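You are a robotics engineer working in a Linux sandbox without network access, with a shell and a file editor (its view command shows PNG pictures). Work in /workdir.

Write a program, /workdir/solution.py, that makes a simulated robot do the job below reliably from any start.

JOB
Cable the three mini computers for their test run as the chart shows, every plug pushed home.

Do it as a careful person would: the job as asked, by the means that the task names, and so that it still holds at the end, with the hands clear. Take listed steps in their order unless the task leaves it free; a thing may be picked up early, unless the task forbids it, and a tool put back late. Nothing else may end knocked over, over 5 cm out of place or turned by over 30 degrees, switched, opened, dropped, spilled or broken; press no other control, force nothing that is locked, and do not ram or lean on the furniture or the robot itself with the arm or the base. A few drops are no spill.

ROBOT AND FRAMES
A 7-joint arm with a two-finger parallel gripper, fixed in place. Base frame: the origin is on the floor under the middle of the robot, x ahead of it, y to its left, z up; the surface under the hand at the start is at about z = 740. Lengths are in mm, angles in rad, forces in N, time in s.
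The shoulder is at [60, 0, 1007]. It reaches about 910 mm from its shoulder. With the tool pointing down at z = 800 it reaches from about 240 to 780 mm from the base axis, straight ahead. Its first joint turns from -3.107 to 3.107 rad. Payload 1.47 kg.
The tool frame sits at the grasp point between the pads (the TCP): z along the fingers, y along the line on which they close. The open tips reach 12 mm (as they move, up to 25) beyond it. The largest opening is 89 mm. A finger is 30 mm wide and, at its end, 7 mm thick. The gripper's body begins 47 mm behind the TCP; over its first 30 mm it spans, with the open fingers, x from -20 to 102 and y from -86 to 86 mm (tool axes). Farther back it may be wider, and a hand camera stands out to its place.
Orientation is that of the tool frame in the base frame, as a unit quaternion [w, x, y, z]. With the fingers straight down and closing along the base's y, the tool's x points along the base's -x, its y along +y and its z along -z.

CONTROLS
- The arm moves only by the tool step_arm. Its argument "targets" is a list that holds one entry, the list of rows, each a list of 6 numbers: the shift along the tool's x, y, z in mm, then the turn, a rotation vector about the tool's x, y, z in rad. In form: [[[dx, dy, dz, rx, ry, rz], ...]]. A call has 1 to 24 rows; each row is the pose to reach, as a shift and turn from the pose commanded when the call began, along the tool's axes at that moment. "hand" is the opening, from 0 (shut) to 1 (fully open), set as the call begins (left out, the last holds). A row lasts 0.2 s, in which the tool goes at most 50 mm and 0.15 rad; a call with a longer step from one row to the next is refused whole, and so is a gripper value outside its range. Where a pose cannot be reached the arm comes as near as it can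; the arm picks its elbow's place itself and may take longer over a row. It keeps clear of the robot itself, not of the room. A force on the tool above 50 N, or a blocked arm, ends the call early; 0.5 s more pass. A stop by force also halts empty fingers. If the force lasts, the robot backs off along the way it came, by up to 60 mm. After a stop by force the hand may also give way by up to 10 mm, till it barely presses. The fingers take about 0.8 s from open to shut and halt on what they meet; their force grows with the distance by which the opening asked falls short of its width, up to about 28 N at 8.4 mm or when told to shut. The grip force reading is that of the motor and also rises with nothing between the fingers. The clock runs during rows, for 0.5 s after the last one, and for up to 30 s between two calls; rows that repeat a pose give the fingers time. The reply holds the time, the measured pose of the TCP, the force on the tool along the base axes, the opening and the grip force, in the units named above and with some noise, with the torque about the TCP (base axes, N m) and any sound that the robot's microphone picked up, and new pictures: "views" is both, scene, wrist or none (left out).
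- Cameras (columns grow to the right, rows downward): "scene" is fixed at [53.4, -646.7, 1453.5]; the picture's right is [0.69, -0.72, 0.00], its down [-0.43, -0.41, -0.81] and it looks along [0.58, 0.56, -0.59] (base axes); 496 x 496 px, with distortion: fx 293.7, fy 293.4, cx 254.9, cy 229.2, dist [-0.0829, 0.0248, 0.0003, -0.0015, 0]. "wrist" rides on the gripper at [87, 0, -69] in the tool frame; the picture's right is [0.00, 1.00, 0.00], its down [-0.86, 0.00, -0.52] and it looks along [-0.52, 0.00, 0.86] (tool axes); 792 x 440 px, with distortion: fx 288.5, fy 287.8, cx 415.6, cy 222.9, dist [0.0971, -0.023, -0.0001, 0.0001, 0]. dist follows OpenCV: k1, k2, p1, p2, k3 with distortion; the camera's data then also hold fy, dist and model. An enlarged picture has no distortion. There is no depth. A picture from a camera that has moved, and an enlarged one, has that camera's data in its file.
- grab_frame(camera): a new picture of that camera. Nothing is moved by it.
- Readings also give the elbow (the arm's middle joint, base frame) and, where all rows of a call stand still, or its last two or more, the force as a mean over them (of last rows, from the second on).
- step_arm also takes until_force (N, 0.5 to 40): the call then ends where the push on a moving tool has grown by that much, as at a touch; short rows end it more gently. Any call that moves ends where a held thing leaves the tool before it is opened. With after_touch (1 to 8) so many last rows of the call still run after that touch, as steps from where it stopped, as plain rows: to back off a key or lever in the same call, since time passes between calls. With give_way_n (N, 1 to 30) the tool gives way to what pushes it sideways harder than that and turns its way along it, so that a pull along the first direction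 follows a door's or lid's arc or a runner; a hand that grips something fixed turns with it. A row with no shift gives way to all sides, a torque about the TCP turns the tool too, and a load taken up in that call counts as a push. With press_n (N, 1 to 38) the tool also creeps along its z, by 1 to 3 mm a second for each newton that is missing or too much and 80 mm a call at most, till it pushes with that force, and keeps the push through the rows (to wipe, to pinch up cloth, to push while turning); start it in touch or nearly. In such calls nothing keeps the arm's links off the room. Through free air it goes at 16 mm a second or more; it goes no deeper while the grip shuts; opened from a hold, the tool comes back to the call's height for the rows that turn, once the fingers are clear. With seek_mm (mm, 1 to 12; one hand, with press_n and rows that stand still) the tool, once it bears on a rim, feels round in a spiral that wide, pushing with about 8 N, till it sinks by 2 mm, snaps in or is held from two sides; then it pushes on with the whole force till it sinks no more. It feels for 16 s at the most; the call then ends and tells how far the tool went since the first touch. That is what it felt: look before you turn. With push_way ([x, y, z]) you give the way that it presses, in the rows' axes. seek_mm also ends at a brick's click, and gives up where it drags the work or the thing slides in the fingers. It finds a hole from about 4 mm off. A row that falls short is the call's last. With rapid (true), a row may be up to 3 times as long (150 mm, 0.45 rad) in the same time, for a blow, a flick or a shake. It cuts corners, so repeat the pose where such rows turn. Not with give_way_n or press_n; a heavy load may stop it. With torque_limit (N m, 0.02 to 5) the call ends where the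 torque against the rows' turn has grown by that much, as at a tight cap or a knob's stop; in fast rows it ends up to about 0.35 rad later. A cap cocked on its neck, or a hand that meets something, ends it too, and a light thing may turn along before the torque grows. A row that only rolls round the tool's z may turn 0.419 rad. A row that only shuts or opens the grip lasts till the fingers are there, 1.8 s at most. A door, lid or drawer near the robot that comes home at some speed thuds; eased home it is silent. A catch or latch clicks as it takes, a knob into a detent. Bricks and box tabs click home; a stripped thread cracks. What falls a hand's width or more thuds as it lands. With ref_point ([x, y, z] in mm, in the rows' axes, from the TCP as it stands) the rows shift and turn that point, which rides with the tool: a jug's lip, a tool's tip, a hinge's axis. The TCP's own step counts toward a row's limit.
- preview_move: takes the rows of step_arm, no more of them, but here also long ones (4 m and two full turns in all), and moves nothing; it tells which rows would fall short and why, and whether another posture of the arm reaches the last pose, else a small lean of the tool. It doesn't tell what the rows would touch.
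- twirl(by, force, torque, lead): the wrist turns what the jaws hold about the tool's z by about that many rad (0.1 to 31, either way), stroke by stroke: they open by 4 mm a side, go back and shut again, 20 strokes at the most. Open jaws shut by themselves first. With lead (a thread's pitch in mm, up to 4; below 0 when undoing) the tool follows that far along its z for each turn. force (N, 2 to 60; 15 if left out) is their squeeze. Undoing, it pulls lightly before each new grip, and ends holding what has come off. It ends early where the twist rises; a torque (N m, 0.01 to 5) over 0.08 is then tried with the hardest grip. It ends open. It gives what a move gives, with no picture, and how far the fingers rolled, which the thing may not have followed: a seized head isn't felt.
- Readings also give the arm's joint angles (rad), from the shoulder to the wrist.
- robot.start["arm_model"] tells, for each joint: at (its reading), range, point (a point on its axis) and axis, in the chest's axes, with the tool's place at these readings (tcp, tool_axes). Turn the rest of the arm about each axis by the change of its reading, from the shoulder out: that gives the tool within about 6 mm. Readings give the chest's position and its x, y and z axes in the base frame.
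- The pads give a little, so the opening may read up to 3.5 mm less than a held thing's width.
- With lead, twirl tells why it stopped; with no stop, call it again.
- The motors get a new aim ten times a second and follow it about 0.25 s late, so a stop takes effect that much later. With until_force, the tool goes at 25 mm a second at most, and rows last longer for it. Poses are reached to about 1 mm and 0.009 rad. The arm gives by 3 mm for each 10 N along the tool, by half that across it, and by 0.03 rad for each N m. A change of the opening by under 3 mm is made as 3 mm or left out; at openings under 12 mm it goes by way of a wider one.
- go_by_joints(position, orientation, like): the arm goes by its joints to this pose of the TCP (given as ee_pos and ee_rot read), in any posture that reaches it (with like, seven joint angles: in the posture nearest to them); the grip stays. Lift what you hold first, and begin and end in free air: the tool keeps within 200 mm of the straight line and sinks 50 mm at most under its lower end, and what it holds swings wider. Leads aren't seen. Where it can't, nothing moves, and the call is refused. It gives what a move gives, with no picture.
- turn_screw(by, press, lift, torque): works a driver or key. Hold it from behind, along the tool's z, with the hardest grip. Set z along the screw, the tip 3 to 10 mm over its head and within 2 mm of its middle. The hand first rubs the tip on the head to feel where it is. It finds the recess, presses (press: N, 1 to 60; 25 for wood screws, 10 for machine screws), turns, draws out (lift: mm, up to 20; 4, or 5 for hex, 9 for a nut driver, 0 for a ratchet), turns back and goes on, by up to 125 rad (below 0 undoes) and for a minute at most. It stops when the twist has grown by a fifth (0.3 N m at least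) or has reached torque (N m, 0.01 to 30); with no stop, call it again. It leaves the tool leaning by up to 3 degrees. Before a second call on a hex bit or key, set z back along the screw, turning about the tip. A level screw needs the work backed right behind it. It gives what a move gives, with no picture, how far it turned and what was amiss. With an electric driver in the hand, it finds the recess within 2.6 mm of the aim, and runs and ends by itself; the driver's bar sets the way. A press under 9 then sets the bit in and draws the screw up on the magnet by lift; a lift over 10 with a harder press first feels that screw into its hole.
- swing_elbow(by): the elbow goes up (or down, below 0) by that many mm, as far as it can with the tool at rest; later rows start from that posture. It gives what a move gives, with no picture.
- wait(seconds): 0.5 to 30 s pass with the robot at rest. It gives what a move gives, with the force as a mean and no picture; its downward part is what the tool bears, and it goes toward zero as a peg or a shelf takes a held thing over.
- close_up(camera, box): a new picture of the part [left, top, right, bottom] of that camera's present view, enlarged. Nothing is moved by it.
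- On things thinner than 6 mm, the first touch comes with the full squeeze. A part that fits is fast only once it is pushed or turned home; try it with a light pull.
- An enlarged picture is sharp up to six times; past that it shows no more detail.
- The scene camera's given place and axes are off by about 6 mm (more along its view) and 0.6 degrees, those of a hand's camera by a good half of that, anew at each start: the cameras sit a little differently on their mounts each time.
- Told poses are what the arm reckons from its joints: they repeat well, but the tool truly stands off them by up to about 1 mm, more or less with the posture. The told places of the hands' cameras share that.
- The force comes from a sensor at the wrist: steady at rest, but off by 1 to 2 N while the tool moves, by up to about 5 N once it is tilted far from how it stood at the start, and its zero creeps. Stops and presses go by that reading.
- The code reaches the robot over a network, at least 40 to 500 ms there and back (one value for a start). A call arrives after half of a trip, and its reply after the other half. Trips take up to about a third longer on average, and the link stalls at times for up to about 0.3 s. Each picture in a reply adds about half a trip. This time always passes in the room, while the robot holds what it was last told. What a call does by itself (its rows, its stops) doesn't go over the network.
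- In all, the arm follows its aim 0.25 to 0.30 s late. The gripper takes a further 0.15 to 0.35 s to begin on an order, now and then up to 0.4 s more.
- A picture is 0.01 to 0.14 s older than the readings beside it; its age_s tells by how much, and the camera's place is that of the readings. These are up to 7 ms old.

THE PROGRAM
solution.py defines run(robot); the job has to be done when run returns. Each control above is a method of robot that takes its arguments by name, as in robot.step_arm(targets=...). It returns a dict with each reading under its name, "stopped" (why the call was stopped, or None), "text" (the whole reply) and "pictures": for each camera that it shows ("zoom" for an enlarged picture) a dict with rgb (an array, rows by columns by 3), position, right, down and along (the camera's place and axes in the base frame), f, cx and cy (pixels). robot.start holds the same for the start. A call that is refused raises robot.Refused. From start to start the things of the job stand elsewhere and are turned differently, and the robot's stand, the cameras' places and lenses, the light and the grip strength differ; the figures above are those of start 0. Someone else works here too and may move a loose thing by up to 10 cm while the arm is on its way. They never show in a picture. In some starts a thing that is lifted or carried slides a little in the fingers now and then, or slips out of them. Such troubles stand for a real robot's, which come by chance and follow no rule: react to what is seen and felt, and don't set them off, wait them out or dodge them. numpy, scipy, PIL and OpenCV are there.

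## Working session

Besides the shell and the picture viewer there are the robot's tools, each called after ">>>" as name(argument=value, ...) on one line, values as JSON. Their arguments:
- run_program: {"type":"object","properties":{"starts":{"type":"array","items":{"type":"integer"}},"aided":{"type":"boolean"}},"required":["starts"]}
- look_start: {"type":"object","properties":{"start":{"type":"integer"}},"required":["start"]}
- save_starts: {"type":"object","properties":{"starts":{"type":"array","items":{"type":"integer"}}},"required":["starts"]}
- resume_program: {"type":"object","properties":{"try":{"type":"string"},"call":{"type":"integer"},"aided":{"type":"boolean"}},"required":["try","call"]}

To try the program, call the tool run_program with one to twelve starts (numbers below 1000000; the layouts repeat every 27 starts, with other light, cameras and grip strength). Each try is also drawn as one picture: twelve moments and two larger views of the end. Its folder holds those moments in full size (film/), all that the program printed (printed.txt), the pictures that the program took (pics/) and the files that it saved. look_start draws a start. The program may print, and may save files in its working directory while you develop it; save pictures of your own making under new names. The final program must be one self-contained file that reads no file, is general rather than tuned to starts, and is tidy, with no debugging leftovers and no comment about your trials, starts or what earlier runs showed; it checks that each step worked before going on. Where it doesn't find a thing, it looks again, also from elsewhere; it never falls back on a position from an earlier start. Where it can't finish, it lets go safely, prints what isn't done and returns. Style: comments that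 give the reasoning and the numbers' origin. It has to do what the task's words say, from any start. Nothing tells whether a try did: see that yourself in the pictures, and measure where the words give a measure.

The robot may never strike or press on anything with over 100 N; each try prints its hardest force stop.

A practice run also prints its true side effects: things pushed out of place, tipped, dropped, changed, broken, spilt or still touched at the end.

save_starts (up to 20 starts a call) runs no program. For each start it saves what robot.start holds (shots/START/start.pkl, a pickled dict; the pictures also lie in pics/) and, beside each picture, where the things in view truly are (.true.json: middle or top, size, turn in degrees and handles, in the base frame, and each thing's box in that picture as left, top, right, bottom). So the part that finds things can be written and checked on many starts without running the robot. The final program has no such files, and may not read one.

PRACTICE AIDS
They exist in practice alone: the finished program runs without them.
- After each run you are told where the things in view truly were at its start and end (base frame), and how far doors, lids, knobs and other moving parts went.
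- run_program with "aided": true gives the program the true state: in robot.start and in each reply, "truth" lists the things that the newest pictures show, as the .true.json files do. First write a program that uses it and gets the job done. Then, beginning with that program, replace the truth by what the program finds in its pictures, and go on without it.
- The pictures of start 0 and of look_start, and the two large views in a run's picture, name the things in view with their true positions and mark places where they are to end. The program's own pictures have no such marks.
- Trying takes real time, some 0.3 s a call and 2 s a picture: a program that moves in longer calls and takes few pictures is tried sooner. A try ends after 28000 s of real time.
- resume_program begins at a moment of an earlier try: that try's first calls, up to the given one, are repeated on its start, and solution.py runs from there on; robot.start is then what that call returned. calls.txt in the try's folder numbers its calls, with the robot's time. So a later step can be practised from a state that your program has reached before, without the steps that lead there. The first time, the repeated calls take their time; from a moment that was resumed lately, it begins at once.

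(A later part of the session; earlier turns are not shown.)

```bash
cd /workdir/my && cat src/g_job.py; cat debug.py; cat build.sh
```

```text
# ---------------------------------------------------------------- the job

CARRY = 85.0         # height of a carried plug above the bench: over the boxes and the arched cords
EYE = 228.0          # height of the camera for a survey: the open fingers pass 50 mm over the boxes
TOUCH = 5.0          # N; well above the sensor's noise, and about the least that pulls a plug out
EASY = 4.0           # a grasp that costs more has something under a finger
TILTS = (0.0, 0.08, 0.16, 0.24, 0.32)

Lead = namedtuple("Lead", "colour ends path")    # the left end first; the path runs from it
Held = namedtuple("Held", "plug centre tilt")    # its centre in the tool's axes; the tool's tilt against it
Option = namedtuple("Option", "cost plug socket side grasp direct")


def distance(a, b):
    return np.linalg.norm(a.centre - b.centre)


def pose_for(held, centre, yaw):
    """The tool's pose that holds the plug level at centre."""
    tool = tool_frame(yaw, held.tilt)
    return centre - tool @ held.centre, tool


class Job:
    def __init__(self, robot):
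        self.arm = Arm(robot)
        self.rail = None
        self.plugged = {}         # socket's name: the plug in it
        self.leads = []           # the leads that still have a loose end, as last seen
        self.postponed = set()    # links whose lead was hard to get at
        self.surveys = 0

    # ------------------------------------------------------------ looking

    def look_from(self, x, y):
        """A picture from above this spot, leaning back as far as the arm's reach allows."""
        arm, green = self.arm, self.rail.state[1]
        eye = np.array([max(x, self.rail.face(y) - 350), np.clip(y, green - 420, green + 420), self.rail.bench + EYE])
        bearing = np.arctan2(eye[1], eye[0] + 70)
        yaw = bearing - 0.08 * arm.side if bearing * arm.side > 0.08 else 0.0
        for tilt in (-0.25, -0.1, 0.05, 0.2, 0.35):
            tool = tool_frame(yaw, tilt)
            tcp = eye - tool @ CAMERA_SEAT
            if arm.posture(tcp, tool, arm.side) is not None:
                break
        return arm.look(tcp, tool)

    def look_along(self, offsets):
        """Two staggered rows of pictures, at these distances from the green computer."""
        face, green = self.rail.state[:2]
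        jitter = 25 * (self.surveys % 3 - 1)
        spots = [((face - 130, green + y + 30 + jitter), (face - 335, green + y - 30 + jitter)) for y in offsets]
        return [self.look_from(*spot) for k, pair in enumerate(spots) for spot in pair[::(-1) ** k]]

    def look_at_sockets(self):
        """The boxes from five sides and 230 mm off, for the calibration."""
        side = self.arm.side
        target = self.rail.state[:3] + (0, 200 if side < 0 else -130, 0)
        views = []
        for yaw, tilt, roll in ((0, 0.5, 0), (0.7 * side, 0.3, 0), (0, 0, 0), (0, 0.3, 0.4), (0, 0.3, -0.4)):
            tool = tool_frame(yaw, tilt, roll)
            views.append(self.arm.look(target - tool @ (CAMERA_SEAT + 230 * np.array([-0.45, 0, 0.89])), tool))
        return views

    def prepare(self):
        """Find the rail, calibrate arm and camera on its sockets, and find the leads."""
        arm = self.arm
        arm.take_side(arm.side)
        for x, y in ((380, 0), (340, -60), (420, 60), (400, -130)):
            self.rail = Rail.find(arm.look(np.array([x, y, 1000.0]), tool_frame(0, 0.6)), 740.0)
            if self.rail is None:
                continue
            sockets, bench = [], []
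            for first in (True, False):
                if not first:
                    arm.take_side(-arm.side)
                sockets += self.look_at_sockets()
                bench += self.look_along((360, 215, 70) if arm.side < 0 else (-360, -215, -70))
            if self.rail.calibrate(sockets + bench, arm.model):
                arm.note(arm.reply)
                self.take_stock(bench, COLOURS)
                return True
        return False

    def take_stock(self, views, colours, middle=None):
        """Carve the scene, all of it or the part around middle, and bring the leads up to date."""
        face, green = self.rail.state[:2]
        right, left = (green - 520, green + 540) if middle is None else (middle - 280, middle + 280)
        views = [view if view.labels is not None else view.label(self.rail) for view in views]
        scene = Scene(views, self.rail, (face - 440, right), (face + 40, left))
        found = []
        for colour in colours:
            leads = self.pair_up(scene, colour)
            earlier = [lead for lead in self.leads if lead.colour == colour]
            for lead in leads[:len(earlier)]:
                earlier.remove(min(earlier, key=lambda old: self.change(old, lead.ends)))
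            earlier = earlier[:len(self.open_links(colour)) - len(leads)]
            self.leads = [lead for lead in self.leads if lead.colour != colour] + leads + earlier
            found += leads
        return scene, found

    @staticmethod
    def change(lead, ends):
        """How unlike the lead's last places these two plugs lie: from 0 to about 10."""
        return min(sum(min(distance(a, b) / 12, 4.5) + distance(a, b) / 300 for a, b in zip(lead.ends, order))
                   for order in (ends, ends[::-1]))

    def pair_up(self, scene, colour):
        """Which plugs belong to one lead: by its cord, and by where its ends lay before."""
        links = self.open_links(colour)
        if not links:
            return []
        plugs = [self.plugged[name] for link in links for name in link[1:] if name in self.plugged]
        plugs += [plug for plug in scene.find_plugs(colour)
                  if all(distance(plug, seated) > 16 for seated in self.plugged.values())][:2 * len(links) + 2]
        # With all of them in sight they must pair up; otherwise a pair has to prove itself.
        worth = 100 if len(plugs) >= 2 * len(links) else 29
        pairs = []
        for i, a in enumerate(plugs[:-1]):
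            for b, (cost, path) in zip(plugs[i + 1:], scene.trace(a, plugs[i + 1:])):
                folded = 2 + min(abs(distance(a, b) - 42) / 8 + abs(wrap(a.yaw - b.yaw)) / 0.25, 8)
                prior = min([folded] + [self.change(lead, (a, b)) for lead in self.leads if lead.colour == colour])
                if cost > 25:
                    cost, path = 25, np.array([a.tail, b.tail])
                ends, across = (a, b), np.cross((0, 0, 1), a.axes[:, 0] + b.axes[:, 0])
                if (a.centre - b.centre) @ across < 0:
                    ends, path = (b, a), path[::-1]
                if not (a.socket and b.socket):
                    pairs.append((cost + prior - 8 * (a.score + b.score - 1.7) - worth, Lead(colour, ends, path)))
        choices = (choice for count in range(len(links) + 1) for choice in itertools.combinations(pairs, count)
                   if len({plug for _, lead in choice for plug in lead.ends}) == 2 * count)
        return [lead for _, lead in min(choices, key=lambda choice: sum(cost for cost, _ in choice))]

    def survey(self, link, lead):
        """Look closely at where the lead was: (scene, the lead as it lies now or None)."""
        views, scene = [], None
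        for attempt in range(3):
            x, y, _ = np.mean([plug.centre for plug in lead.ends if not plug.socket], 0)
            self.surveys += 1
            # No two views share a row or a column, or parallel cords would leave ghosts between them.
            sign, wide = (-1) ** self.surveys, 1 + 0.5 * attempt
            spots = [(x + dx, y + dy * sign * wide) for dx, dy in ((-15, -60), (-65, 105), (-190, 45), (-135, -115))]
            first = np.argmin([np.linalg.norm(self.arm.tcp[:2] - spot) for spot in spots])
            views += [self.look_from(*spot) for spot in spots[first:] + spots[:first]]
            scene, found = self.take_stock(views, [link.colour], y)
            found = [new for new in found if self.serves(new, link)]
            if found:
                lead = min(found, key=lambda new: self.change(lead, new.ends))
                loose = [plug for plug in lead.ends if not plug.socket]
                if attempt == 2 or all(plug.score > 0.55 and abs(plug.centre[1] - y) < 130 for plug in loose):
                    return scene, lead
        return scene, None

    def survey_all(self):
        self.surveys += 1
        offsets = (360, 215, 70, -70, -215, -360)
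        self.take_stock(self.look_along(offsets[::1 if self.arm.tcp[1] > 0 else -1]), COLOURS)

    # ------------------------------------------------------------ planning

    def open_links(self, colour=None):
        return [link for link in CHART if colour in (None, link.colour)
                and not (link.left in self.plugged and link.right in self.plugged)]

    def serves(self, lead, link):
        return lead.colour == link.colour and (
            {plug.socket for plug in lead.ends if plug.socket} == {name for name in link[1:] if name in self.plugged})

    def home(self, name, colour):
        """The plug as it sits when it is home: its body flush with the box."""
        axes = frame(-self.rail.state[3])
        plug = Plug(colour, self.rail.socket(name) - axes[:, 0] * BODY / 2, axes)
        plug.socket, plug.score = name, 0.9
        return plug

    def covering(self, link, lead):
        """How much of the lead would lie under the link's cord, which arches out like half an ellipse."""
        left, right = self.rail.socket(link.left), self.rail.socket(link.right)
        span = left[1] - right[1]
        axes = BODY + BOOT + 0.45 * np.sqrt(CORD_LENGTH[link.colour] ** 2 - span ** 2) + 25, span / 2 + 30
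        points = np.r_[[plug.centre for plug in lead.ends], lead.path]
        radius = np.linalg.norm((points - (left + right) / 2)[:, :2] / axes, axis=1)
        under = np.clip((1.15 - radius) / 0.3, 0, 1)
        return under[:2].sum() + 0.5 * under[2:].mean()

    def choose(self):
        """The next link and its lead: one that is begun, else the first in the order that buries least."""
        links = self.open_links()
        begun = [link for link in links if link.left in self.plugged or link.right in self.plugged]
        for link, lead in itertools.product(begun, self.leads):
            if self.serves(lead, link):
                return link, lead
        links = [link for link in links if link not in begun]
        fitting = [[k for k, lead in enumerate(self.leads) if self.serves(lead, link)] for link in links]
        fitting = [ks + [None] * (len(ks) < len(self.open_links(link.colour))) * 1 for ks, link in zip(fitting, links)]
        best = np.inf, (None, None)
        for picks in itertools.product(*fitting):
            jobs = [(link, self.leads[k]) for link, k in zip(links, picks) if k is not None]
            if not jobs or len(set(picks) - {None}) < len(jobs):
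                continue
            cover = np.array([[self.covering(link, lead) for _, lead in jobs] for link, _ in jobs])
            orders = np.array(list(itertools.permutations(range(len(jobs)))))
            costs = np.array([4.0 * (link in self.postponed) for link, _ in jobs])[orders[:, 0]]
            for i, j in itertools.combinations(range(len(jobs)), 2):
                costs += cover[orders[:, i], orders[:, j]]
            # Like leads go to the nearest links.
            travel = sum(abs(plug.centre[1] - self.rail.socket(name)[1]) ** 2 / 200 ** 2
                         for link, lead in jobs for plug, name in zip(lead.ends, link[1:]))
            cost = costs.min() + travel + 100 * (len(links) - len(jobs))
            if cost < best[0]:
                best = cost, jobs[orders[costs.argmin(), 0]]
        return best[1]

    def fixed(self):
        """Points on what the hand must not touch: the rail and the seated plugs."""
        box = lattice(np.linspace(-1.8, 1, 8), (-1, 0, 1), (-1, 1)).reshape(-1, 3)
        return np.concatenate([self.rail.shell()] + [plug.centre + box * plug.half for plug in self.plugged.values()])

    def tilts(self, things, side):
        """The tilts at which the arm reaches all of these things."""
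        return [tilt for tilt in TILTS if all(
            self.arm.posture(*Grasp(6.5, (5, 5), tilt, False).pose(thing, self.rail.bench), side) is not None
            for thing in things)]

    def best_option(self, link, lead, scene):
        """Which end to take, with which end of the wrist's range, and how."""
        todo = [name for name in link[1:] if name not in self.plugged]
        options = []
        for plug, name in zip([plug for plug in lead.ends if not plug.socket], todo):
            home = self.home(name, link.colour)
            cost = distance(plug, home) / 200
            if len(todo) == 2:
                # Once this end is in, the cord's spring turns the other outward, which fixes the wrist's side.
                other, side = (link.right, -1) if name == link.left else (link.left, 1)
                cost += 3 * (not self.tilts([self.home(other, link.colour)], side))
            for direct, side in itertools.product((True, False), (self.arm.side, -self.arm.side)):
                tilts = self.tilts([plug, home] if direct else [plug], side)
                if tilts:
                    grasp = plan_grasp(plug, scene, self.fixed(), (6.5, 10, 14, 18, 21), tilts[:1] + tilts[2::2])
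                    options.append(Option(cost + grasp.cost + 3 * (not direct), plug, name, side, grasp, direct))
                    break
        return min(options, key=lambda option: option.cost + 10 * (option.grasp.cost > EASY), default=None)

    def free_spot(self, lead, plug, scene, steps):
        """The one of these steps that brings the plug to the most open piece of bench."""
        points = scene.obstacles[0]
        own = cKDTree(np.r_[lead.path, plug.centre + np.outer(np.arange(-24, 15, 4), plug.axes[:, 0])])
        points = points[own.query(points)[0] > plug.half[1] + 4][::3]
        spots = plug.centre + steps
        room = np.linalg.norm(points[:, :2] - spots[:, None, :2], axis=-1)
        cost = np.clip((48 - room) / 20, 0, 1).sum(1) / 15 + np.linalg.norm(steps, axis=1) / 100
        depth = self.rail.face(spots[:, 1]) - spots[:, 0]
        cost += np.maximum(75 - depth, 0) + np.maximum(depth - 260, 0) / 5
        cost += np.maximum(np.hypot(*spots[:, :2].T) - 720, 0) + 50 * (scene.at(spots) == UNKNOWN)
        for end in lead.ends:
            if end.socket:
                cost += np.maximum(np.linalg.norm(spots - end.tail, axis=1) - CORD_LENGTH[end.colour] + 40, 0)
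        return steps[cost.argmin()]

    # ------------------------------------------------------------ handling

    def holds(self, thing):
        return abs(self.arm.opening - 2 * thing.half[1]) < 1.6

    def withdraw(self, opening):
        """Let go and rise clear."""
        arm = self.arm
        arm.grip(opening)
        rise = self.rail.bench + TIP + HOVER - arm.tcp[2]
        if rise > 1 and not arm.move(arm.tcp + (0, 0, rise), guard=TOUCH):
            # Something hangs on a finger: more room lets it drop.
< truncated lines 272-273 >
..._[arm.tcp[0] - 10, arm.tcp[1], self.rail.bench + TIP + HOVER], guard=2 * TOUCH)
        arm.move(np.r_[arm.tcp[:2], self.rail.bench + TIP + HOVER + 30], opening=FULLY_OPEN)

    def hover(self, thing, grasp):
        tcp, tool = grasp.pose(thing, self.rail.bench)
        return self.arm.look(tcp + grasp.entry - HOVER * tool[:, 2] / -tool[2, 2], tool).label(self.rail)

    def take(self, thing, grasp):
        """From hovering over it: go down, shut the fingers on it and bring it back under where they came down."""
        arm = self.arm
        tcp, tool = grasp.pose(thing, self.rail.bench)
        over = tcp - tool[:, 2] * (15 if grasp.entry.any() else 16)     # the tips just above a plug
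        arm.grip(grasp.opening(thing))
        if arm.move(over + grasp.entry, tool, guard=TOUCH) and arm.settle(over, tool, TOUCH):
            arm.move(tcp, tool, stride=3, guard=4)
            # Resting on a cord the tips still have the upper half of a plug between them.
            if arm.is_at(tcp, tool, 2.5 if grasp.shallow else 5.5):
                arm.grip(0)
                centre = (thing.centre - arm.tcp) @ arm.tool * (1, 0, 1)
                held = Held(thing, centre, np.arcsin(arm.tool[:, 2] @ heading(thing.yaw)) - thing.pitch)
                if self.holds(thing):
                    if not grasp.entry.any() or (arm.move(arm.tcp + (0, 0, 6), guard=TOUCH)
                                                 and arm.move(arm.tcp + grasp.entry, guard=TOUCH)):
                        return held
        self.withdraw(grasp.opening(thing))
        return None

    def pick(self, option, scene):
        """Lift the plug, if a last look shows it still there."""
        arm, plug = self.arm, option.plug
        if arm.side != option.side:
            arm.take_side(option.side)
        view = self.hover(plug, option.grasp)
        if plug.likeness([view]) < 0.5 * plug.score - 0.1:
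            return None
        held = self.take(plug.fit(scene.views + [view], self.rail.bench), option.grasp)
        if held:
            arm.move(arm.tcp + (0, 0, self.rail.bench + CARRY - plug.centre[2]), guard=TOUCH)
        return held

    def put_down(self, held, centre, yaw):
        """Lay the plug on the bench there, or where the cord lets it go."""
        arm, plug = self.arm, held.plug
        if self.holds(plug):
            tcp, tool = pose_for(held, np.r_[centre[:2], self.rail.bench + plug.half[2]], yaw)
            arm.move(np.r_[tcp[:2], max(arm.tcp[2], tcp[2] + 60)], tool, guard=TOUCH)
            arm.move(np.r_[arm.tcp[:2], tcp[2] + 10], guard=4)
            arm.move(np.r_[arm.tcp[:2], tcp[2] + 0.5], stride=3, guard=4)
        plug.centre = np.r_[(arm.tcp + arm.tool @ held.centre)[:2], self.rail.bench + plug.half[2]]
        self.withdraw(2 * plug.half[1] + 10)

    def push_home(self, way, room):
        """Push till the plug snaps in, with no more force than it takes."""
        arm, snaps = self.arm, self.arm.snaps
        end = arm.tcp + way * room
        # Plugs take up to 35 N.  The arm gives 1.5 mm for 10 N, so it aims that much deeper.
        for force in (24, 38):
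            arm.move(end + way * 0.17 * force, stride=1.2, guard=force)
            if arm.snaps > snaps:
                return True
        return False

    def insert(self, held, name):
        """Carry the plug to the socket and push it home.  False: it is still in the hand, or lost."""
        arm, home = self.arm, self.home(name, held.plug.colour)
        tcp, tool = pose_for(held, home.centre, home.yaw)
        way, nose, snaps = home.axes[:, 0], home.kind.nose, arm.snaps
        front = tcp - way * (nose + 4)
        above = front - way * 8 + (0, 0, CARRY - SOCKET_HEIGHT)
        if not (self.holds(home) and arm.move(above, tool, guard=TOUCH) and self.holds(home)
                and arm.move(front, tool, guard=TOUCH) and arm.settle(front, tool, TOUCH) and self.holds(home)):
            return False
        arm.move(tcp, tool, stride=2, guard=6)
        if (tcp - arm.tcp) @ way > nose - 3:      # the nose stands on the rim
            arm.note(arm.robot.step_arm(targets=[[[0.0] * 6] * 10], press_n=15, seek_mm=4,
                                        push_way=(way @ arm.tool).tolist()))
        short = (tcp - arm.tcp) @ way
        if arm.snaps > snaps or (short < nose - 3 and self.push_home(way, short + 1)):
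            self.plugged[name] = home
            return True
        arm.move(arm.tcp - way * ((arm.tcp - above) @ way), stride=4, guard=30)
        arm.move(above, guard=TOUCH)
        return False

    def pull_out(self, lead, plug, scene):
        """Draw a plug that the fingers can't get at into the open, by its own cord."""
        arm = self.arm
        path = lead.path[::1 if plug is lead.ends[0] else -1]
        if len(path) < 3:
            path = plug.tail - np.outer(np.arange(0, 45, 5), plug.axes[:, 0])
        path = ndimage.uniform_filter1d(path, 3, axis=0, mode="nearest")
        options = []
        for k in range(4, min(len(path) - 3, 34), 3):
            along = path[k - 3] - path[k + 3]
            cord = Plug(plug.colour, path[k], frame(np.arctan2(along[1], along[0])))
            cord.half = np.array([FINGER, CORD_RADIUS, CORD_RADIUS])
            for side in (arm.side, -arm.side):
                tilts = self.tilts([cord], side)
                if tilts:
                    grasp = plan_grasp(cord, scene, self.fixed(), (0,), tilts[:1])
                    options.append((grasp.cost + 0.1 * k + 5 * grasp.shallow, cord, grasp, side))
                    break
        if not options:
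            return
        _, cord, grasp, side = min(options, key=lambda option: option[0])
        if grasp.cost > 2 * EASY:
            return
        steps = np.concatenate([r * heading(cord.yaw + np.pi + np.linspace(-1.2, 1.2, 9)) for r in (40, 60, 80, 105)])
        step = self.free_spot(lead, plug, scene, steps)
        if arm.side != side:
            arm.take_side(side)
        self.hover(cord, grasp)
        if self.take(cord, grasp):
            start = arm.tcp
            arm.move(start + (0, 0, 8), guard=TOUCH)
            arm.move(arm.tcp + step, guard=TOUCH)
            plug.centre = plug.centre + (arm.tcp - start) * (1, 1, 0)
            self.withdraw(16)

    def advance(self, link, lead):
        """One step toward this link: plug an end in, or make that possible."""
        scene, lead = self.survey(link, lead)
        if lead is None:
            self.postponed.add(link)
            return self.survey_all()
        option = self.best_option(link, lead, scene)
        if option is None or option.grasp.cost > EASY:
            begun = any(plug.socket for plug in lead.ends)
            if not begun and link not in self.postponed and len(self.open_links()) > 1:
                return self.postponed.add(link)      # taking the others away may free it
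            plug = option.plug if option else next(plug for plug in lead.ends if not plug.socket)
            return self.pull_out(lead, plug, scene)
        plug, origin = option.plug, option.plug.centre.copy()
        held = self.pick(option, scene)
        if held is None:
            return None
        if option.direct and self.insert(held, option.socket):
            self.withdraw(2 * plug.half[1] + 8)
            self.leads = [old for old in self.leads if old is not lead]
            if link in self.open_links():
                ends = tuple(self.plugged[option.socket] if end is plug else end for end in lead.ends)
                self.leads.append(Lead(lead.colour, ends, lead.path))
            self.postponed.clear()
            return None
        # Lying flat and pointing away from the robot it can be taken anew with the wrist at either end.
        spot = origin + self.free_spot(lead, plug, scene, lattice(*[np.arange(-120, 121, 20)] * 2, (0,)).reshape(-1, 3))
        bearing = np.arctan2(spot[1], spot[0])
        return self.put_down(held, spot, bearing if option.direct else bearing - 0.1 * option.side)

    def work(self):
        for _ in range(45):      # fourteen plugs, and two more tries for each
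            if not self.open_links():
                return
            link, lead = self.choose()
            if link is None:
                self.survey_all()
            else:
                self.advance(link, lead)


def run(robot):
    job = Job(robot)
    if job.prepare():
        job.work()
    job.arm.move(np.r_[job.arm.tcp[:2], 950])
    job.arm.move(np.array([380.0, job.arm.tcp[1] / 2, 1000.0]))
    for link in job.open_links():
        print(f"Not done: {link.left} to {link.right}")


# ================================================================ development only
import pickle, time, traceback
np.set_printoptions(suppress=True, precision=2, linewidth=200)
_PAL = np.array([(90,90,90),(235,235,235),(0,200,230),(40,40,220),(40,170,40),(220,90,30),(0,0,0)], np.uint8)
_NAMES = '? bench yellow red green blue black'.split()
class _Tap:
    def __init__(s, robot):
        s.r = robot; s.start = robot.start; s.Refused = robot.Refused; s.n = 0
        s.f = open('log.pkl', 'wb'); s.t = open('trace.txt', 'w'); s.dump('start', {}, robot.start); s.depth = 0; s.clock = 0
    def dump(s, name, kw, r):
        r = dict(r); r['pictures'] = {k: dict(p, rgb=cv2.imencode('.png', np.ascontiguousarray(p['rgb']), [cv2.IMWRITE_PNG_COMPRESSION, 1])[1]) for k, p in r.get('pictures', {}).items()}
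        pickle.dump((name, kw, r), s.f); s.f.flush()
    def say(s, *a):
        print(*a, file=s.t, flush=True)
    def __getattr__(s, name):
        def call(**kw):
            r = getattr(s.r, name)(**kw); s.n += 1; s.dump(name, kw, r)
            if 'ee_pos' in r:
                s.clock = r['clock']
                extra = [l[:70] for l in r['text'].splitlines() if l.startswith(('heard', 'the tool went', 'stops so'))]
                s.say('      #%d %.0fs' % (s.n, r['clock']), name[:4], {k: (round(v, 2) if isinstance(v, float) else v) for k, v in kw.items() if k in ('hand', 'until_force', 'seek_mm')},
                      r['ee_pos'], 'F', r['force'], 'op', r['opening'], 'j7', r['joint angles'][6], (r['stopped'] or '')[:60], *extra)
            return r
        return call
def _topview(sc, k=2):
    c = sc.cells; occ = np.zeros(c.shape, bool); occ[tuple(np.rint((sc.obstacles[0] - sc.origin) / sc.CELL).astype(int).T)] = True
    top = c.shape[2] - 1 - occ[..., ::-1].argmax(-1)
    lab = np.where(occ.any(-1), np.take_along_axis(c, top[..., None], -1)[..., 0], np.where(sc.well_seen, 1, 0))
    im = _PAL[lab].astype(float); h = np.where(occ.any(-1), top, 0)[..., None] / 30.
    im = (im * (1 - h) + h * np.array([255, 0, 255])).astype(np.uint8)
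    im = cv2.resize(im[::-1, ::-1], None, fx=k, fy=k, interpolation=cv2.INTER_NEAREST)
    def px(p):
        p = np.asarray(p, float); i = (p[..., :2] - sc.origin[:2]) / sc.CELL[:2]
        return np.stack([(c.shape[1] - 0.5 - i[..., 1]) * k, (c.shape[0] - 0.5 - i[..., 0]) * k], -1).round().astype(np.int32)
    return im, px
def _drawplug(im, px, p, col=(255, 0, 255)):
    c = np.array([(1, 1), (1, -1), (-1, -1), (-1, 1)]) * p.half[:2] @ p.axes[:, :2].T + p.centre
    cv2.polylines(im, [px(c)], True, col, 1); cv2.line(im, tuple(map(int, px(p.centre))), tuple(map(int, px(p.centre + 24 * p.axes[:, 0]))), col, 1)
    cv2.putText(im, '%.2f' % p.score, tuple(map(int, px(p.centre + 32 * p.axes[:, 0]) + [-12, 0])), 0, 0.4, col, 1)
def _show(x):
    if isinstance(x, Plug): return '<%s %s y%.0f p%.0f r%.0f s%.2f %s>' % (_NAMES[x.colour], x.centre.round(1), *np.degrees([x.yaw, x.pitch, x.roll]), x.score, x.socket or '')
    if isinstance(x, Grasp): return '<grasp c%.1f b%.0f %s t%.2f %s e%s>' % (x.cost, x.back, x.gaps, x.tilt, 'shallow' if x.shallow else '', x.entry[:2].round())
    if isinstance(x, Lead): return 'Lead(%s %s n%d)' % (_show(x.ends[0]), _show(x.ends[1]), len(x.path))
    if isinstance(x, Link): return x.left + '-' + x.right
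    if isinstance(x, Scene): return 'scene'
    if isinstance(x, float): return '%.2f' % x
    if isinstance(x, np.ndarray): return str(x.round(1)) if x.size < 10 else 'array'
    if isinstance(x, (tuple, list)): return '(' + ', '.join(map(_show, x)) + ')' if not (x and isinstance(x[0], View)) else '%d views' % len(x)
    return str(x)[:40]
_TAP = None; _EVENTS = []; _IM = [None]
def _hook(cls, name, after=None):
    f = getattr(cls, name)
    def g(self, *a, **k):
        t = time.process_time(); r = f(self, *a, **k)
        _TAP.say('%s%s -> %s [%.1fs]' % (name, _show(a), _show(r), time.process_time() - t))
        if after: after(self, a, r)
        return r
    setattr(cls, name, g)
def _stock(job, a, r):
    sc, found = r; im, px = _topview(sc, 2 if len(a) > 2 else 1.5)
    for lead in found:
        cv2.polylines(im, [px(lead.path)], False, (255, 255, 0), 1)
        for p in lead.ends: _drawplug(im, px, p)
    name = 'top_%03d.png' % _TAP.n; cv2.putText(im, name[:-4], (4, 14), 0, 0.5, (0, 255, 255), 1); cv2.imwrite(name, im); _IM[0] = im, px, name
def _drawgrasp(job, thing, g):
    im, px, name = _IM[0]; tcp, tool = g.pose(thing, job.rail.bench); w = g.opening(thing) / 2
    for e, col in ((g.entry, (0, 200, 200)), (0, (0, 128, 255))):
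        for s in (1, -1):
            cv2.polylines(im, [px(np.array([(15, s * w, TIP), (15, s * (w + 8), TIP), (-15, s * (w + 8), TIP), (-15, s * w, TIP)]) @ tool.T + tcp + e)], True, col, 1)
    cv2.putText(im, _show(g), (4, 30), 0, 0.45, (0, 255, 255), 1); cv2.imwrite(name, im)
def _event(text): _EVENTS.append('%s@%d' % (text, _TAP.n))
_hook(Job, 'take_stock', _stock)
_hook(Job, 'best_option', lambda j, a, r: r and _drawgrasp(j, r.plug, r.grasp))
_hook(Job, 'take', lambda j, a, r: (_drawgrasp(j, *a), r or _event('take-fail')))
_hook(Job, 'pick', lambda j, a, r: r or _event('pick-fail'))
_hook(Job, 'insert', lambda j, a, r: r or _event('insert-fail'))
for _n in ('pull_out', 'put_down', 'survey_all'): _hook(Job, _n, lambda j, a, r, n=_n: _event(n))
for _n in ('choose', 'push_home', 'free_spot', 'prepare'): _hook(Job, _n)
_hook(Arm, 'take_side'); _hook(Rail, 'calibrate')
if INHAND:
    _settle = Arm.settle
    def _settle2(self, *a):
        r = _settle(self, *a)
        if self.reply['finger_force'] > 15: self.note(self.robot.step_arm(targets=[[[0.0] * 6]], views='wrist'))
        return r
    Arm.settle = _settle2
_run = run
def run(robot):
    global _TAP
    _TAP = _Tap(robot); _EVENTS.clear()
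    try: _run(_TAP)
    except Exception:
        _TAP.say(traceback.format_exc()); print(traceback.format_exc()[-900:])
    print('calls', _TAP.n, 'clock', _TAP.clock, *_EVENTS)
#!/bin/bash
# build.sh [dev]: concatenates the sources into solution.py
cd /workdir/my
python3 - "$@" <<'P'
import glob,sys
s='\n\n'.join(open(f).read().rstrip('\n')+'\n' for f in sorted(glob.glob('src/*.py')))
if len(sys.argv)>1: s+='\nINHAND = %s\n'%('inhand' in sys.argv)+open('debug.py').read()
open('/workdir/solution.py','w').write(s); print(len(s.splitlines()),'lines')
P
```

```bash
cd /workdir/my && cat off.py tr.py; sed -n 265,278p src/g_job.py; ls /workdir /workdir/runs
```

```text
# offline harness: execute the src files into one namespace
import glob,pickle,os,sys,time
_src=''.join(open(f).read() for f in sorted(glob.glob('/workdir/my/src/*.py')))
exec(compile(_src,'src','exec'))
np.set_printoptions(suppress=True,precision=2,linewidth=200)
S7=(10,18,23,12,3,20,25,4,22,8,13,24)
PAL=np.array([(90,90,90),(235,235,235),(0,200,230),(40,40,220),(40,170,40),(220,90,30),(0,0,0)],np.uint8)
def load7(st):
    s,log=pickle.load(open(f'/workdir/runs/007_start{st}/log.pkl','rb'))
    mount=ArmModel(s); V=[View(r,mount) for t,r in log if t in('over','cal')]
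    rail=Rail.find(V[0],740.); g=rail.state[:2].copy(); ok=rail.calibrate(V,mount); assert ok
    views=[View(r,mount).label(rail) for t,r in log if t=='survey']
    T=[]
    for t,r in log:
        for q in r['truth']:
            if 'plug' in q['name'] and not any(np.linalg.norm(np.array(q['centre'])-o['centre'])<5 for o in T): T.append(q)
    return rail,mount,views,T,g
def topview(sc,k=2):
    c=sc.cells; occ=c>BENCH; top=c.shape[2]-1-occ[...,::-1].argmax(-1)
    lab=np.where(occ.any(-1),np.take_along_axis(c,top[...,None],-1)[...,0],np.where(sc.well_seen,1,0))
    im=PAL[lab].astype(float); h=np.where(occ.any(-1),top,0)[...,None]/30.
    im=(im*(1-h)+h*np.array([255,0,255])).astype(np.uint8)
    im=cv2.resize(im[::-1,::-1],None,fx=k,fy=k,interpolation=cv2.INTER_NEAREST)
    def px(p):
        p=np.asarray(p,float); i=(p[...,:2]-sc.origin[:2])/sc.CELL[:2]
        return np.stack([(c.shape[1]-0.5-i[...,1])*k,(c.shape[0]-0.5-i[...,0])*k],-1).round().astype(np.int32)
    return im,px
def drawplug(im,px,p,col=(255,0,255),txt=None):
    h=p.half; c=np.array([(1,1),(1,-1),(-1,-1),(-1,1)])*h[:2]@p.axes[:,:2].T+p.centre
    cv2.polylines(im,[px(c)],True,col,1); cv2.line(im,tuple(map(int,px(p.centre))),tuple(map(int,px(p.centre+24*p.axes[:,0]))),col,1)
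    cv2.putText(im,txt or '%.2f'%p.score,tuple(map(int,px(p.centre+32*p.axes[:,0])+[-12,0])),0,0.4,col,1)
def truthplug(q):
    col={'yel':YELLOW,'red':RED,'gre':GREEN,'blu':BLUE,'bla':BLACK}[q['name'][:3]]
    a=np.radians(q['yaw']+90); c=np.array(q['centre'])+heading(a)*(12-KIND[col].nose)/2
    return col,c,a
def crop(v,p,half=45,k=3):
    u=v.project(p.centre if hasattr(p,'centre') else np.array(p,float)); M=np.array([[k,0,k*(half-u[0])],[0,k,k*(half-u[1])]],float); n=2*half*k
    a=cv2.warpAffine(v.rgb[...,::-1],M,(n,n),flags=cv2.INTER_NEAREST); b=cv2.warpAffine(PAL[v.labels],M,(n,n),flags=cv2.INTER_NEAREST)
    if hasattr(p,'centre'):
        for q in v.project(p.outline(v.position)[0])@M[:,:2].T+M[:,2]:
            for im in(a,b): cv2.circle(im,tuple(map(int,q.round())),1,(255,0,255),-1)
    return np.vstack([a,b])
def nearviews(views,c,n=6):
    c=np.array(c,float)
    return sorted((v for v in views if v.sample(v.labels,c[None,None],0)),key=lambda v:np.linalg.norm(v.position-c))[:n]
def loadlog(run):
    f=open(glob.glob('/workdir/runs/'+run+'*')[0]+'/log.pkl','rb'); L=[]
    while True:
        try: L.append(pickle.load(f))
        except Exception: return L
def decoded(r):
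    return dict(r,pictures={k:dict(p,rgb=cv2.imdecode(p['rgb'],1)) for k,p in r['pictures'].items()})
def short(r):
    return '; '.join(l for l in r['text'].splitlines() if not l.startswith(('chest','joints allow','clock','opening','finger_force')))
import sys,re
# tr.py run a b [all]: trace lines between calls a and b; survey moves are left out
d,a,b=sys.argv[1],int(sys.argv[2]),int(sys.argv[3]); n=0; mode=sys.argv[4] if len(sys.argv)>4 else ''
import glob
d=glob.glob('/workdir/runs/'+d+'*')[0]
for l in open(d+'/trace.txt'):
    m=re.match(r'\s+#(\d+)',l)
    if m: n=int(m[1])
    if not a<=n<=b: continue
    if m and (mode=='top' or ("'hand': 1.0" in l and mode!='all')): continue
    if l.startswith(('pick(','choose')) and mode!='all': continue
    l=l.rstrip().replace("np.float64","").replace("the force on the tool changed by as much a","FORCE").replace("stopped in row","@").replace("until_force","u").replace("'","").replace("the tool went since the first touch","went").replace('      #','#').replace(' step','')
    if l.startswith('best_option'): l='option '+l[l.index('scene) ->')+9:]
    l=re.sub(r'^(insert|put_down)\(\(<[^>]*>, ',r'\1(',l); l=re.sub(r'\) -> \(<[^>]*>, ',') -> (',l) if l.startswith('take(') else l
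    print(re.sub(r' \[\d+\.\ds\]$','',l)[:250])
    def withdraw(self, opening):
        """Let go and rise clear."""
        arm = self.arm
        arm.grip(opening)
        rise = self.rail.bench + TIP + HOVER - arm.tcp[2]
        if rise > 1 and not arm.move(arm.tcp + (0, 0, rise), guard=TOUCH):
            # Something hangs on a finger: more room lets it drop.
            arm.grip(min(opening + 12, FULLY_OPEN))
            arm.move(np.r_[arm.tcp[0] - 10, arm.tcp[1], self.rail.bench + TIP + HOVER], guard=2 * TOUCH)
        arm.move(np.r_[arm.tcp[:2], self.rail.bench + TIP + HOVER + 30], opening=FULLY_OPEN)

    def hover(self, thing, grasp):
        tcp, tool = grasp.pose(thing, self.rail.bench)
        return self.arm.look(tcp + grasp.entry - HOVER * tool[:, 2] / -tool[2, 2], tool).label(self.rail)
/workdir:
my
pics
runs
shots
solution.py
start0

/workdir/runs:
002_start1
004_start0
005_start0
006_start0
007_start10
007_start12
007_start13
007_start18
007_start20
007_start22
007_start23
007_start24
007_start25
007_start3
007_start4
007_start8
008_start0
```

```bash
cd /workdir/my && ls /workdir/runs/008* | head -30; ls /workdir/runs/008/* | head; python3 tr.py 8 0 75 all | cut -c1-220
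```

```text
calls.txt
film
film.png
log.pkl
pics
printed.txt
solution.py
top_029.png
top_033.png
top_056.png
top_081.png
top_106.png
top_132.png
top_160.png
top_186.png
top_190.png
top_218.png
top_244.png
top_267.png
top_285.png
top_311.png
top_336.png
top_349.png
top_364.png
top_379.png
top_392.png
top_406.png
top_421.png
top_436.png
top_451.pngls: cannot access '/workdir/runs/008/*': No such file or directory
Traceback (most recent call last):
  File "/workdir/my/tr.py", line 5, in <module>
    d=glob.glob('/workdir/runs/'+d+'*')[0]
      ~~~~~~~~~~~~~~~~~~~~~~~~~~~~~~~~~^^^
IndexError: list index out of range
```

```bash
cd /workdir/my && python3 tr.py 008 28 135 | cut -c1-200
```

```text
calibrate(22 views, <<run_path>.ArmModel object at 0x7f2e367) -> True
take_stock(12 views, (2, 3, 4, 5, 6)) -> (scene, (Lead(<yellow [573.  260.1 747.7] y-9 p6 r4 s0.82 > <yellow [567.7 218.8 746. ] y-8 p0 r-0 s0.90 > n87), Lead(<red [568.7 158.  746.5] y11 p-0 r-3 s0.9
prepare() -> True
take_stock(4 views, (3), 137.45) -> (scene, (Lead(<red [568.7 158.1 746.5] y11 p0 r-1 s0.96 > <red [577.  117.2 746.5] y12 p-0 r2 s0.95 > n2)))
option  (0.56, <red [568.7 158.1 746.5] y11 p0 r-1 s0.96 >, NETWORK 1, -1, <grasp c0.0 b6 (5, 5) t0.00  e[0. 0.]>, True)
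#34 85s {} [623.6, 211.4, 900.0] F [-0.3, -0.6, 0.1] op 88.8 j7 2.993
#36 95s go_b {} [379.9, 80.3, 999.7] F [-0.2, -0.2, 0.4] op 88.8 j7 -2.932
take_side(-1) -> None
#38 99s {hand: (0.28)} [562.4, 156.4, 845.4] F [-0.4, -0.4, 0.5] op 25.2 j7 -2.985
#39 102s {u: 5.0} [561.4, 157.4, 781.0] F [-0.2, 0.0, 0.6] op 25.2 j7 -2.976
#40 104s {u: 5.0} [562.2, 156.2, 781.3] F [-0.2, -0.2, 0.6] op 25.2 j7 -2.972
#41 104s {u: 5.0} [561.5, 157.3, 781.4] F [-0.1, -0.4, 0.4] op 25.2 j7 -2.978
#42 106s {u: 4} [561.8, 157.3, 764.8] F [0.2, -0.5, 0.3] op 25.2 j7 -2.971
#43 108s {hand: 0.0} [561.8, 157.4, 765.1] F [0.2, -0.3, 0.6] op 14.9 j7 -2.971
take(<red [568.7 158.1 746.5] y11 p0 r-2 s0.96 >, <grasp c0.0 b6 (5, 5) t0.00  e[0. 0.]>) -> ([-6.3 -0.  18.9], -0.00)
#44 112s {u: 5.0} [561.3, 156.9, 844.6] F [0.3, 0.0, 0.1] op 14.9 j7 -2.988
#45 116s {u: 5.0} [635.2, 198.6, 844.0] F [0.2, -0.4, 0.4] op 14.9 j7 -2.759
#46 119s {u: 5.0} [642.9, 198.9, 805.4] F [0.1, -0.1, 0.2] op 14.9 j7 -2.756
#47 120s {} [642.6, 199.0, 804.8] F [0.1, 0.0, 0.2] op 14.9 j7 -2.756
#48 122s {u: 6} [647.2, 199.1, 804.7] F [-0.3, -0.7, 0.9] op 14.9 j7 -2.772 @ 6: FORCE
#49 126s {seek_mm: 4} [659.5, 198.6, 807.2] F [-1.4, 0.8, 0.1] op 14.9 j7 -2.794 @ 10: it sank and bears again, or is held from  went: [12.1, -0.5, 2.0] heard: snap
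insert([-6.3 -0.  18.9], -0.00), NETWORK 1) -> True
#50 127s {hand: (0.26)} [659.6, 198.6, 807.2] F [0.1, 0.0, 0.5] op 22.8 j7 -2.794
#51 129s {u: 5.0} [659.5, 198.6, 844.2] F [0.3, -0.1, 0.3] op 22.8 j7 -2.794
take_stock(4 views, (3), 117.24) -> (scene, (Lead(<red [665.4 198.9 787.2] y0 p0 r0 s0.90 NETWORK 1> <red [612.5 101.8 746.5] y-36 p-0 r-4 s0.84 > n78)))
option  (1.95, <red [612.5 101.8 746.5] y-36 p-0 r-4 s0.84 >, RED NET, -1, <grasp c1.6 b6 (5, 5) t0.00  e[ 0. 36.]>, True)
#58 144s {hand: (0.28)} [607.3, 141.2, 845.7] F [-0.3, -0.6, 0.5] op 24.7 j7 -2.14
#59 147s {u: 5.0} [606.3, 142.3, 779.4] F [0.0, -0.1, 0.3] op 24.7 j7 -2.103
#60 149s {u: 5.0} [605.9, 106.2, 780.4] F [0.3, -0.3, 0.2] op 24.7 j7 -2.171
#61 151s {u: 4} [607.0, 106.3, 765.6] F [0.2, -0.1, 0.4] op 24.7 j7 -2.168
#62 153s {hand: 0.0} [606.9, 106.3, 765.7] F [0.5, -0.1, 0.4] op 15.1 j7 -2.168
#63 154s {u: 5.0} [606.3, 106.0, 771.7] F [0.0, -0.4, 0.3] op 15.1 j7 -2.171
#64 156s {u: 5.0} [606.5, 142.5, 771.7] F [0.0, -0.1, 0.2] op 15.1 j7 -2.103
take(<red [612.3 102.2 746.5] y-36 p0 r-5 s0.92 >, <grasp c1.6 b6 (5, 5) t0.00  e[ 0. 36.]>) -> ([-6.1 -0.  19.5], -0.00)
#65 160s {u: 5.0} [607.0, 142.5, 850.3] F [-0.1, -0.6, 0.6] op 14.9 j7 -2.142
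#66 164s {u: 5.0} [635.0, 72.1, 844.1] F [-0.1, -0.2, 0.1] op 14.9 j7 -2.841
#67 166s {u: 5.0} [642.5, 72.3, 806.3] F [-0.1, -0.1, 0.1] op 14.9 j7 -2.827
#68 167s {} [642.5, 72.3, 806.4] F [-0.1, -0.2, 0.1] op 14.9 j7 -2.827
#69 169s {u: 6} [647.9, 71.9, 807.1] F [1.0, -0.7, 1.3] op 14.9 j7 -2.829 @ 4: FORCE
#70 173s {seek_mm: 4} [657.7, 72.0, 808.6] F [0.0, -0.3, 1.0] op 14.9 j7 -2.848 @ 10: it sank and bears again, or is held from  went: [6.8, 0.0, 1.5]
#71 175s {u: 24} [658.0, 72.1, 808.6] F [-18.4, -2.0, 7.7] op 14.9 j7 -2.85
#72 177s {u: 38} [661.2, 72.2, 807.0] F [-29.8, -3.2, 9.5] op 15.1 j7 -2.855  heard: snap
push_home([1. 0. 0.], 2.28) -> True
insert([-6.1 -0.  19.5], -0.00), RED NET) -> True
#73 180s {hand: (0.26)} [661.2, 72.2, 807.0] F [-0.1, -0.5, 0.1] op 22.8 j7 -2.854
#74 182s {u: 5.0} [665.5, 71.1, 830.3] F [-5.7, -1.7, 5.5] op 23.3 j7 -2.857 @ 1: FORCE
#75 183s {hand: (0.39)} [665.4, 71.0, 829.7] F [0.0, -0.6, 0.2] op 34.8 j7 -2.859
#76 185s {u: 10.0} [662.2, 72.4, 842.9] F [-0.1, -0.7, 0.3] op 35.3 j7 -2.861
take_stock(4 views, (4), 2.19) -> (scene, (Lead(<green [602.9  23.  746.5] y-6 p0 r-2 s0.87 > <green [598.6 -18.6 746.5] y-7 p0 r-3 s0.95 > n79)))
option  (1.79, <green [602.9  23.  746.5] y-6 p0 r-2 s0.87 >, NETWORK 2, -1, <grasp c1.0 b6 (5, 5) t0.00  e[0. 0.]>, True)
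#83 199s {hand: (0.28)} [596.7, 23.9, 845.2] F [0.3, -0.4, 0.2] op 24.7 j7 -2.683
#84 203s {u: 5.0} [595.3, 24.7, 780.7] F [0.0, -0.2, 0.4] op 24.7 j7 -2.613
#85 204s {u: 5.0} [596.8, 24.6, 782.3] F [0.1, -0.9, 0.0] op 24.7 j7 -2.609
#86 205s {u: 5.0} [595.0, 24.6, 780.8] F [0.2, -0.5, 0.3] op 24.7 j7 -2.621
#87 206s {u: 5.0} [596.1, 23.9, 781.3] F [-0.1, -0.4, 0.4] op 24.7 j7 -2.615
#88 208s {u: 4} [595.3, 24.3, 765.3] F [-0.3, -0.3, 0.5] op 24.7 j7 -2.597
#89 209s {hand: 0.0} [595.6, 24.2, 765.5] F [-0.3, -0.1, 0.7] op 14.9 j7 -2.588
take(<green [602.8  23.2 746.5] y-6 p0 r-2 s0.87 >, <grasp c1.0 b6 (5, 5) t0.00  e[0. 0.]>) -> ([-6.6  0.  19.3], 0.00)
#90 213s {u: 5.0} [595.5, 24.1, 844.0] F [0.0, -0.6, 0.1] op 14.9 j7 -2.677
#91 220s {u: 5.0} [633.5, 163.4, 844.2] F [-0.1, -0.6, 0.0] op 14.9 j7 -2.524
#92 222s {u: 5.0} [642.3, 163.6, 805.8] F [-0.1, -0.8, 0.4] op 14.9 j7 -2.515
#93 223s {} [642.3, 163.9, 805.8] F [0.0, -0.6, 0.4] op 14.9 j7 -2.515
#94 225s {u: 6} [647.8, 162.7, 806.8] F [1.4, -1.2, 0.2] op 14.9 j7 -2.52 @ 4: FORCE
#95 228s {seek_mm: 4} [654.6, 163.1, 808.1] F [0.1, -1.0, 0.9] op 14.9 j7 -2.548 @ 10: it sank and bears again, or is held from  went: [5.2, 0.0, 1.2]
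#96 230s {u: 24} [655.0, 163.3, 808.4] F [-21.3, -5.6, 8.0] op 15.1 j7 -2.555
#97 233s {u: 38} [660.6, 163.4, 806.7] F [-33.5, -8.4, 10.9] op 15.1 j7 -2.569  heard: snap
push_home([1. 0. 0.], 4.72) -> True
insert([-6.6  0.  19.3], 0.00), NETWORK 2) -> True
#98 235s {hand: (0.26)} [660.6, 163.4, 806.8] F [0.1, -0.2, 0.4] op 22.8 j7 -2.569
#99 237s {u: 5.0} [664.8, 162.4, 823.8] F [-3.3, -1.8, 4.1] op 23.3 j7 -2.566 @ 1: FORCE
#100 239s {hand: (0.39)} [664.8, 162.6, 824.0] F [0.1, -0.3, 0.5] op 34.8 j7 -2.564
#101 240s {u: 10.0} [663.9, 163.0, 843.1] F [0.2, -0.3, 0.3] op 35.3 j7 -2.573
take_stock(4 views, (4), -18.55) -> (scene, (Lead(<green [665.5 162.9 787.2] y0 p0 r0 s0.90 NETWORK 2> <green [603.8 -14.5 746.5] y-45 p0 r-0 s0.94 > n2)))
option  (0.42, <green [603.8 -14.5 746.5] y-45 p0 r-0 s0.94 >, GREEN NET, -1, <grasp c0.0 b6 (5, 5) t0.00  e[0. 0.]>, True)
#108 256s {hand: (0.28)} [598.6, -9.7, 845.7] F [0.1, -0.4, 0.3] op 24.7 j7 -2.135
#109 259s {u: 5.0} [598.4, -8.8, 781.1] F [0.0, 0.2, 0.2] op 24.7 j7 -2.068
#110 260s {u: 5.0} [599.1, -9.9, 781.5] F [0.0, -0.1, 0.5] op 24.7 j7 -2.07
#111 261s {u: 5.0} [599.0, -10.1, 781.4] F [0.3, -0.5, 0.2] op 24.5 j7 -2.058
#112 262s {u: 5.0} [599.3, -7.9, 781.8] F [0.3, -0.3, 0.5] op 24.7 j7 -2.075
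#113 264s {u: 4} [598.2, -9.4, 764.7] F [-0.4, -0.1, 1.4] op 24.7 j7 -2.053
#114 266s {hand: 0.0} [598.1, -10.0, 764.9] F [0.5, -0.8, 0.5] op 14.9 j7 -2.051
take(<green [604.  -14.4 746.5] y-45 p-0 r-2 s0.95 >, <grasp c0.0 b6 (5, 5) t0.00  e[0. 0.]>) -> ([-6.5  0.  18.7], -0.00)
#115 270s {u: 5.0} [598.2, -9.9, 843.6] F [0.2, -0.6, -0.2] op 14.9 j7 -2.129
#116 273s {u: 5.0} [635.2, -54.0, 843.1] F [0.1, 0.0, -0.7] op 15.1 j7 -2.913
#117 275s {u: 5.0} [642.4, -54.9, 804.8] F [0.1, -0.5, 0.3] op 15.1 j7 -2.885
#118 276s {u: 5.0} [642.9, -54.0, 805.8] F [0.5, -0.2, 0.1] op 15.1 j7 -2.885
#119 277s {} [642.8, -54.1, 805.7] F [0.3, -0.2, 0.0] op 15.1 j7 -2.885
#120 279s {u: 6} [647.3, -54.6, 806.2] F [1.3, -0.2, 0.8] op 15.1 j7 -2.885 @ 4: FORCE
#121 282s {seek_mm: 4} [656.3, -55.1, 807.6] F [0.2, -0.6, 0.2] op 14.9 j7 -2.913 @ 10: it sank and bears again, or is held from  went: [5.7, -0.3, 1.5]
#122 285s {u: 24} [656.6, -55.1, 807.7] F [-19.5, 0.0, 7.1] op 14.9 j7 -2.916
#123 287s {u: 38} [660.9, -54.9, 806.0] F [-33.7, -0.7, 12.2] op 15.1 j7 -2.922  heard: snap
push_home([1. 0. 0.], 3.50) -> True
insert([-6.5  0.  18.7], -0.00), GREEN NET) -> True
#124 290s {hand: (0.26)} [660.9, -54.8, 806.0] F [0.0, -0.3, 0.6] op 22.8 j7 -2.92
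#125 292s {u: 5.0} [665.2, -55.1, 825.7] F [-1.5, -0.4, 2.6] op 22.8 j7 -2.922 @ 1: FORCE
#126 293s {hand: (0.39)} [665.0, -52.8, 823.9] F [-2.6, 2.4, 0.4] op 34.3 j7 -2.923
#127 295s {u: 10.0} [658.1, -54.8, 845.7] F [0.7, -0.2, 0.2] op 34.8 j7 -2.932
take_stock(4 views, (2), 239.42) -> (scene, (Lead(<yellow [573.  260.2 746. ] y-8 p0 r1 s0.91 > <yellow [567.2 218.9 746. ] y-8 p-0 r-4 s0.88 > n2)))
option  (1.76, <yellow [573.  260.2 746. ] y-8 p0 r1 s0.91 >, MONITOR VIDEO, -1, <grasp c1.3 b6 (5, 5) t0.00  e[24.  0.]>, True)
#134 310s {hand: (0.35)} [589.9, 262.4, 846.2] F [0.0, -0.3, 0.1] op 30.7 j7 -2.217
#135 313s {u: 5.0} [590.1, 261.2, 779.4] F [-0.4, -0.7, 0.2] op 30.7 j7 -2.173
```

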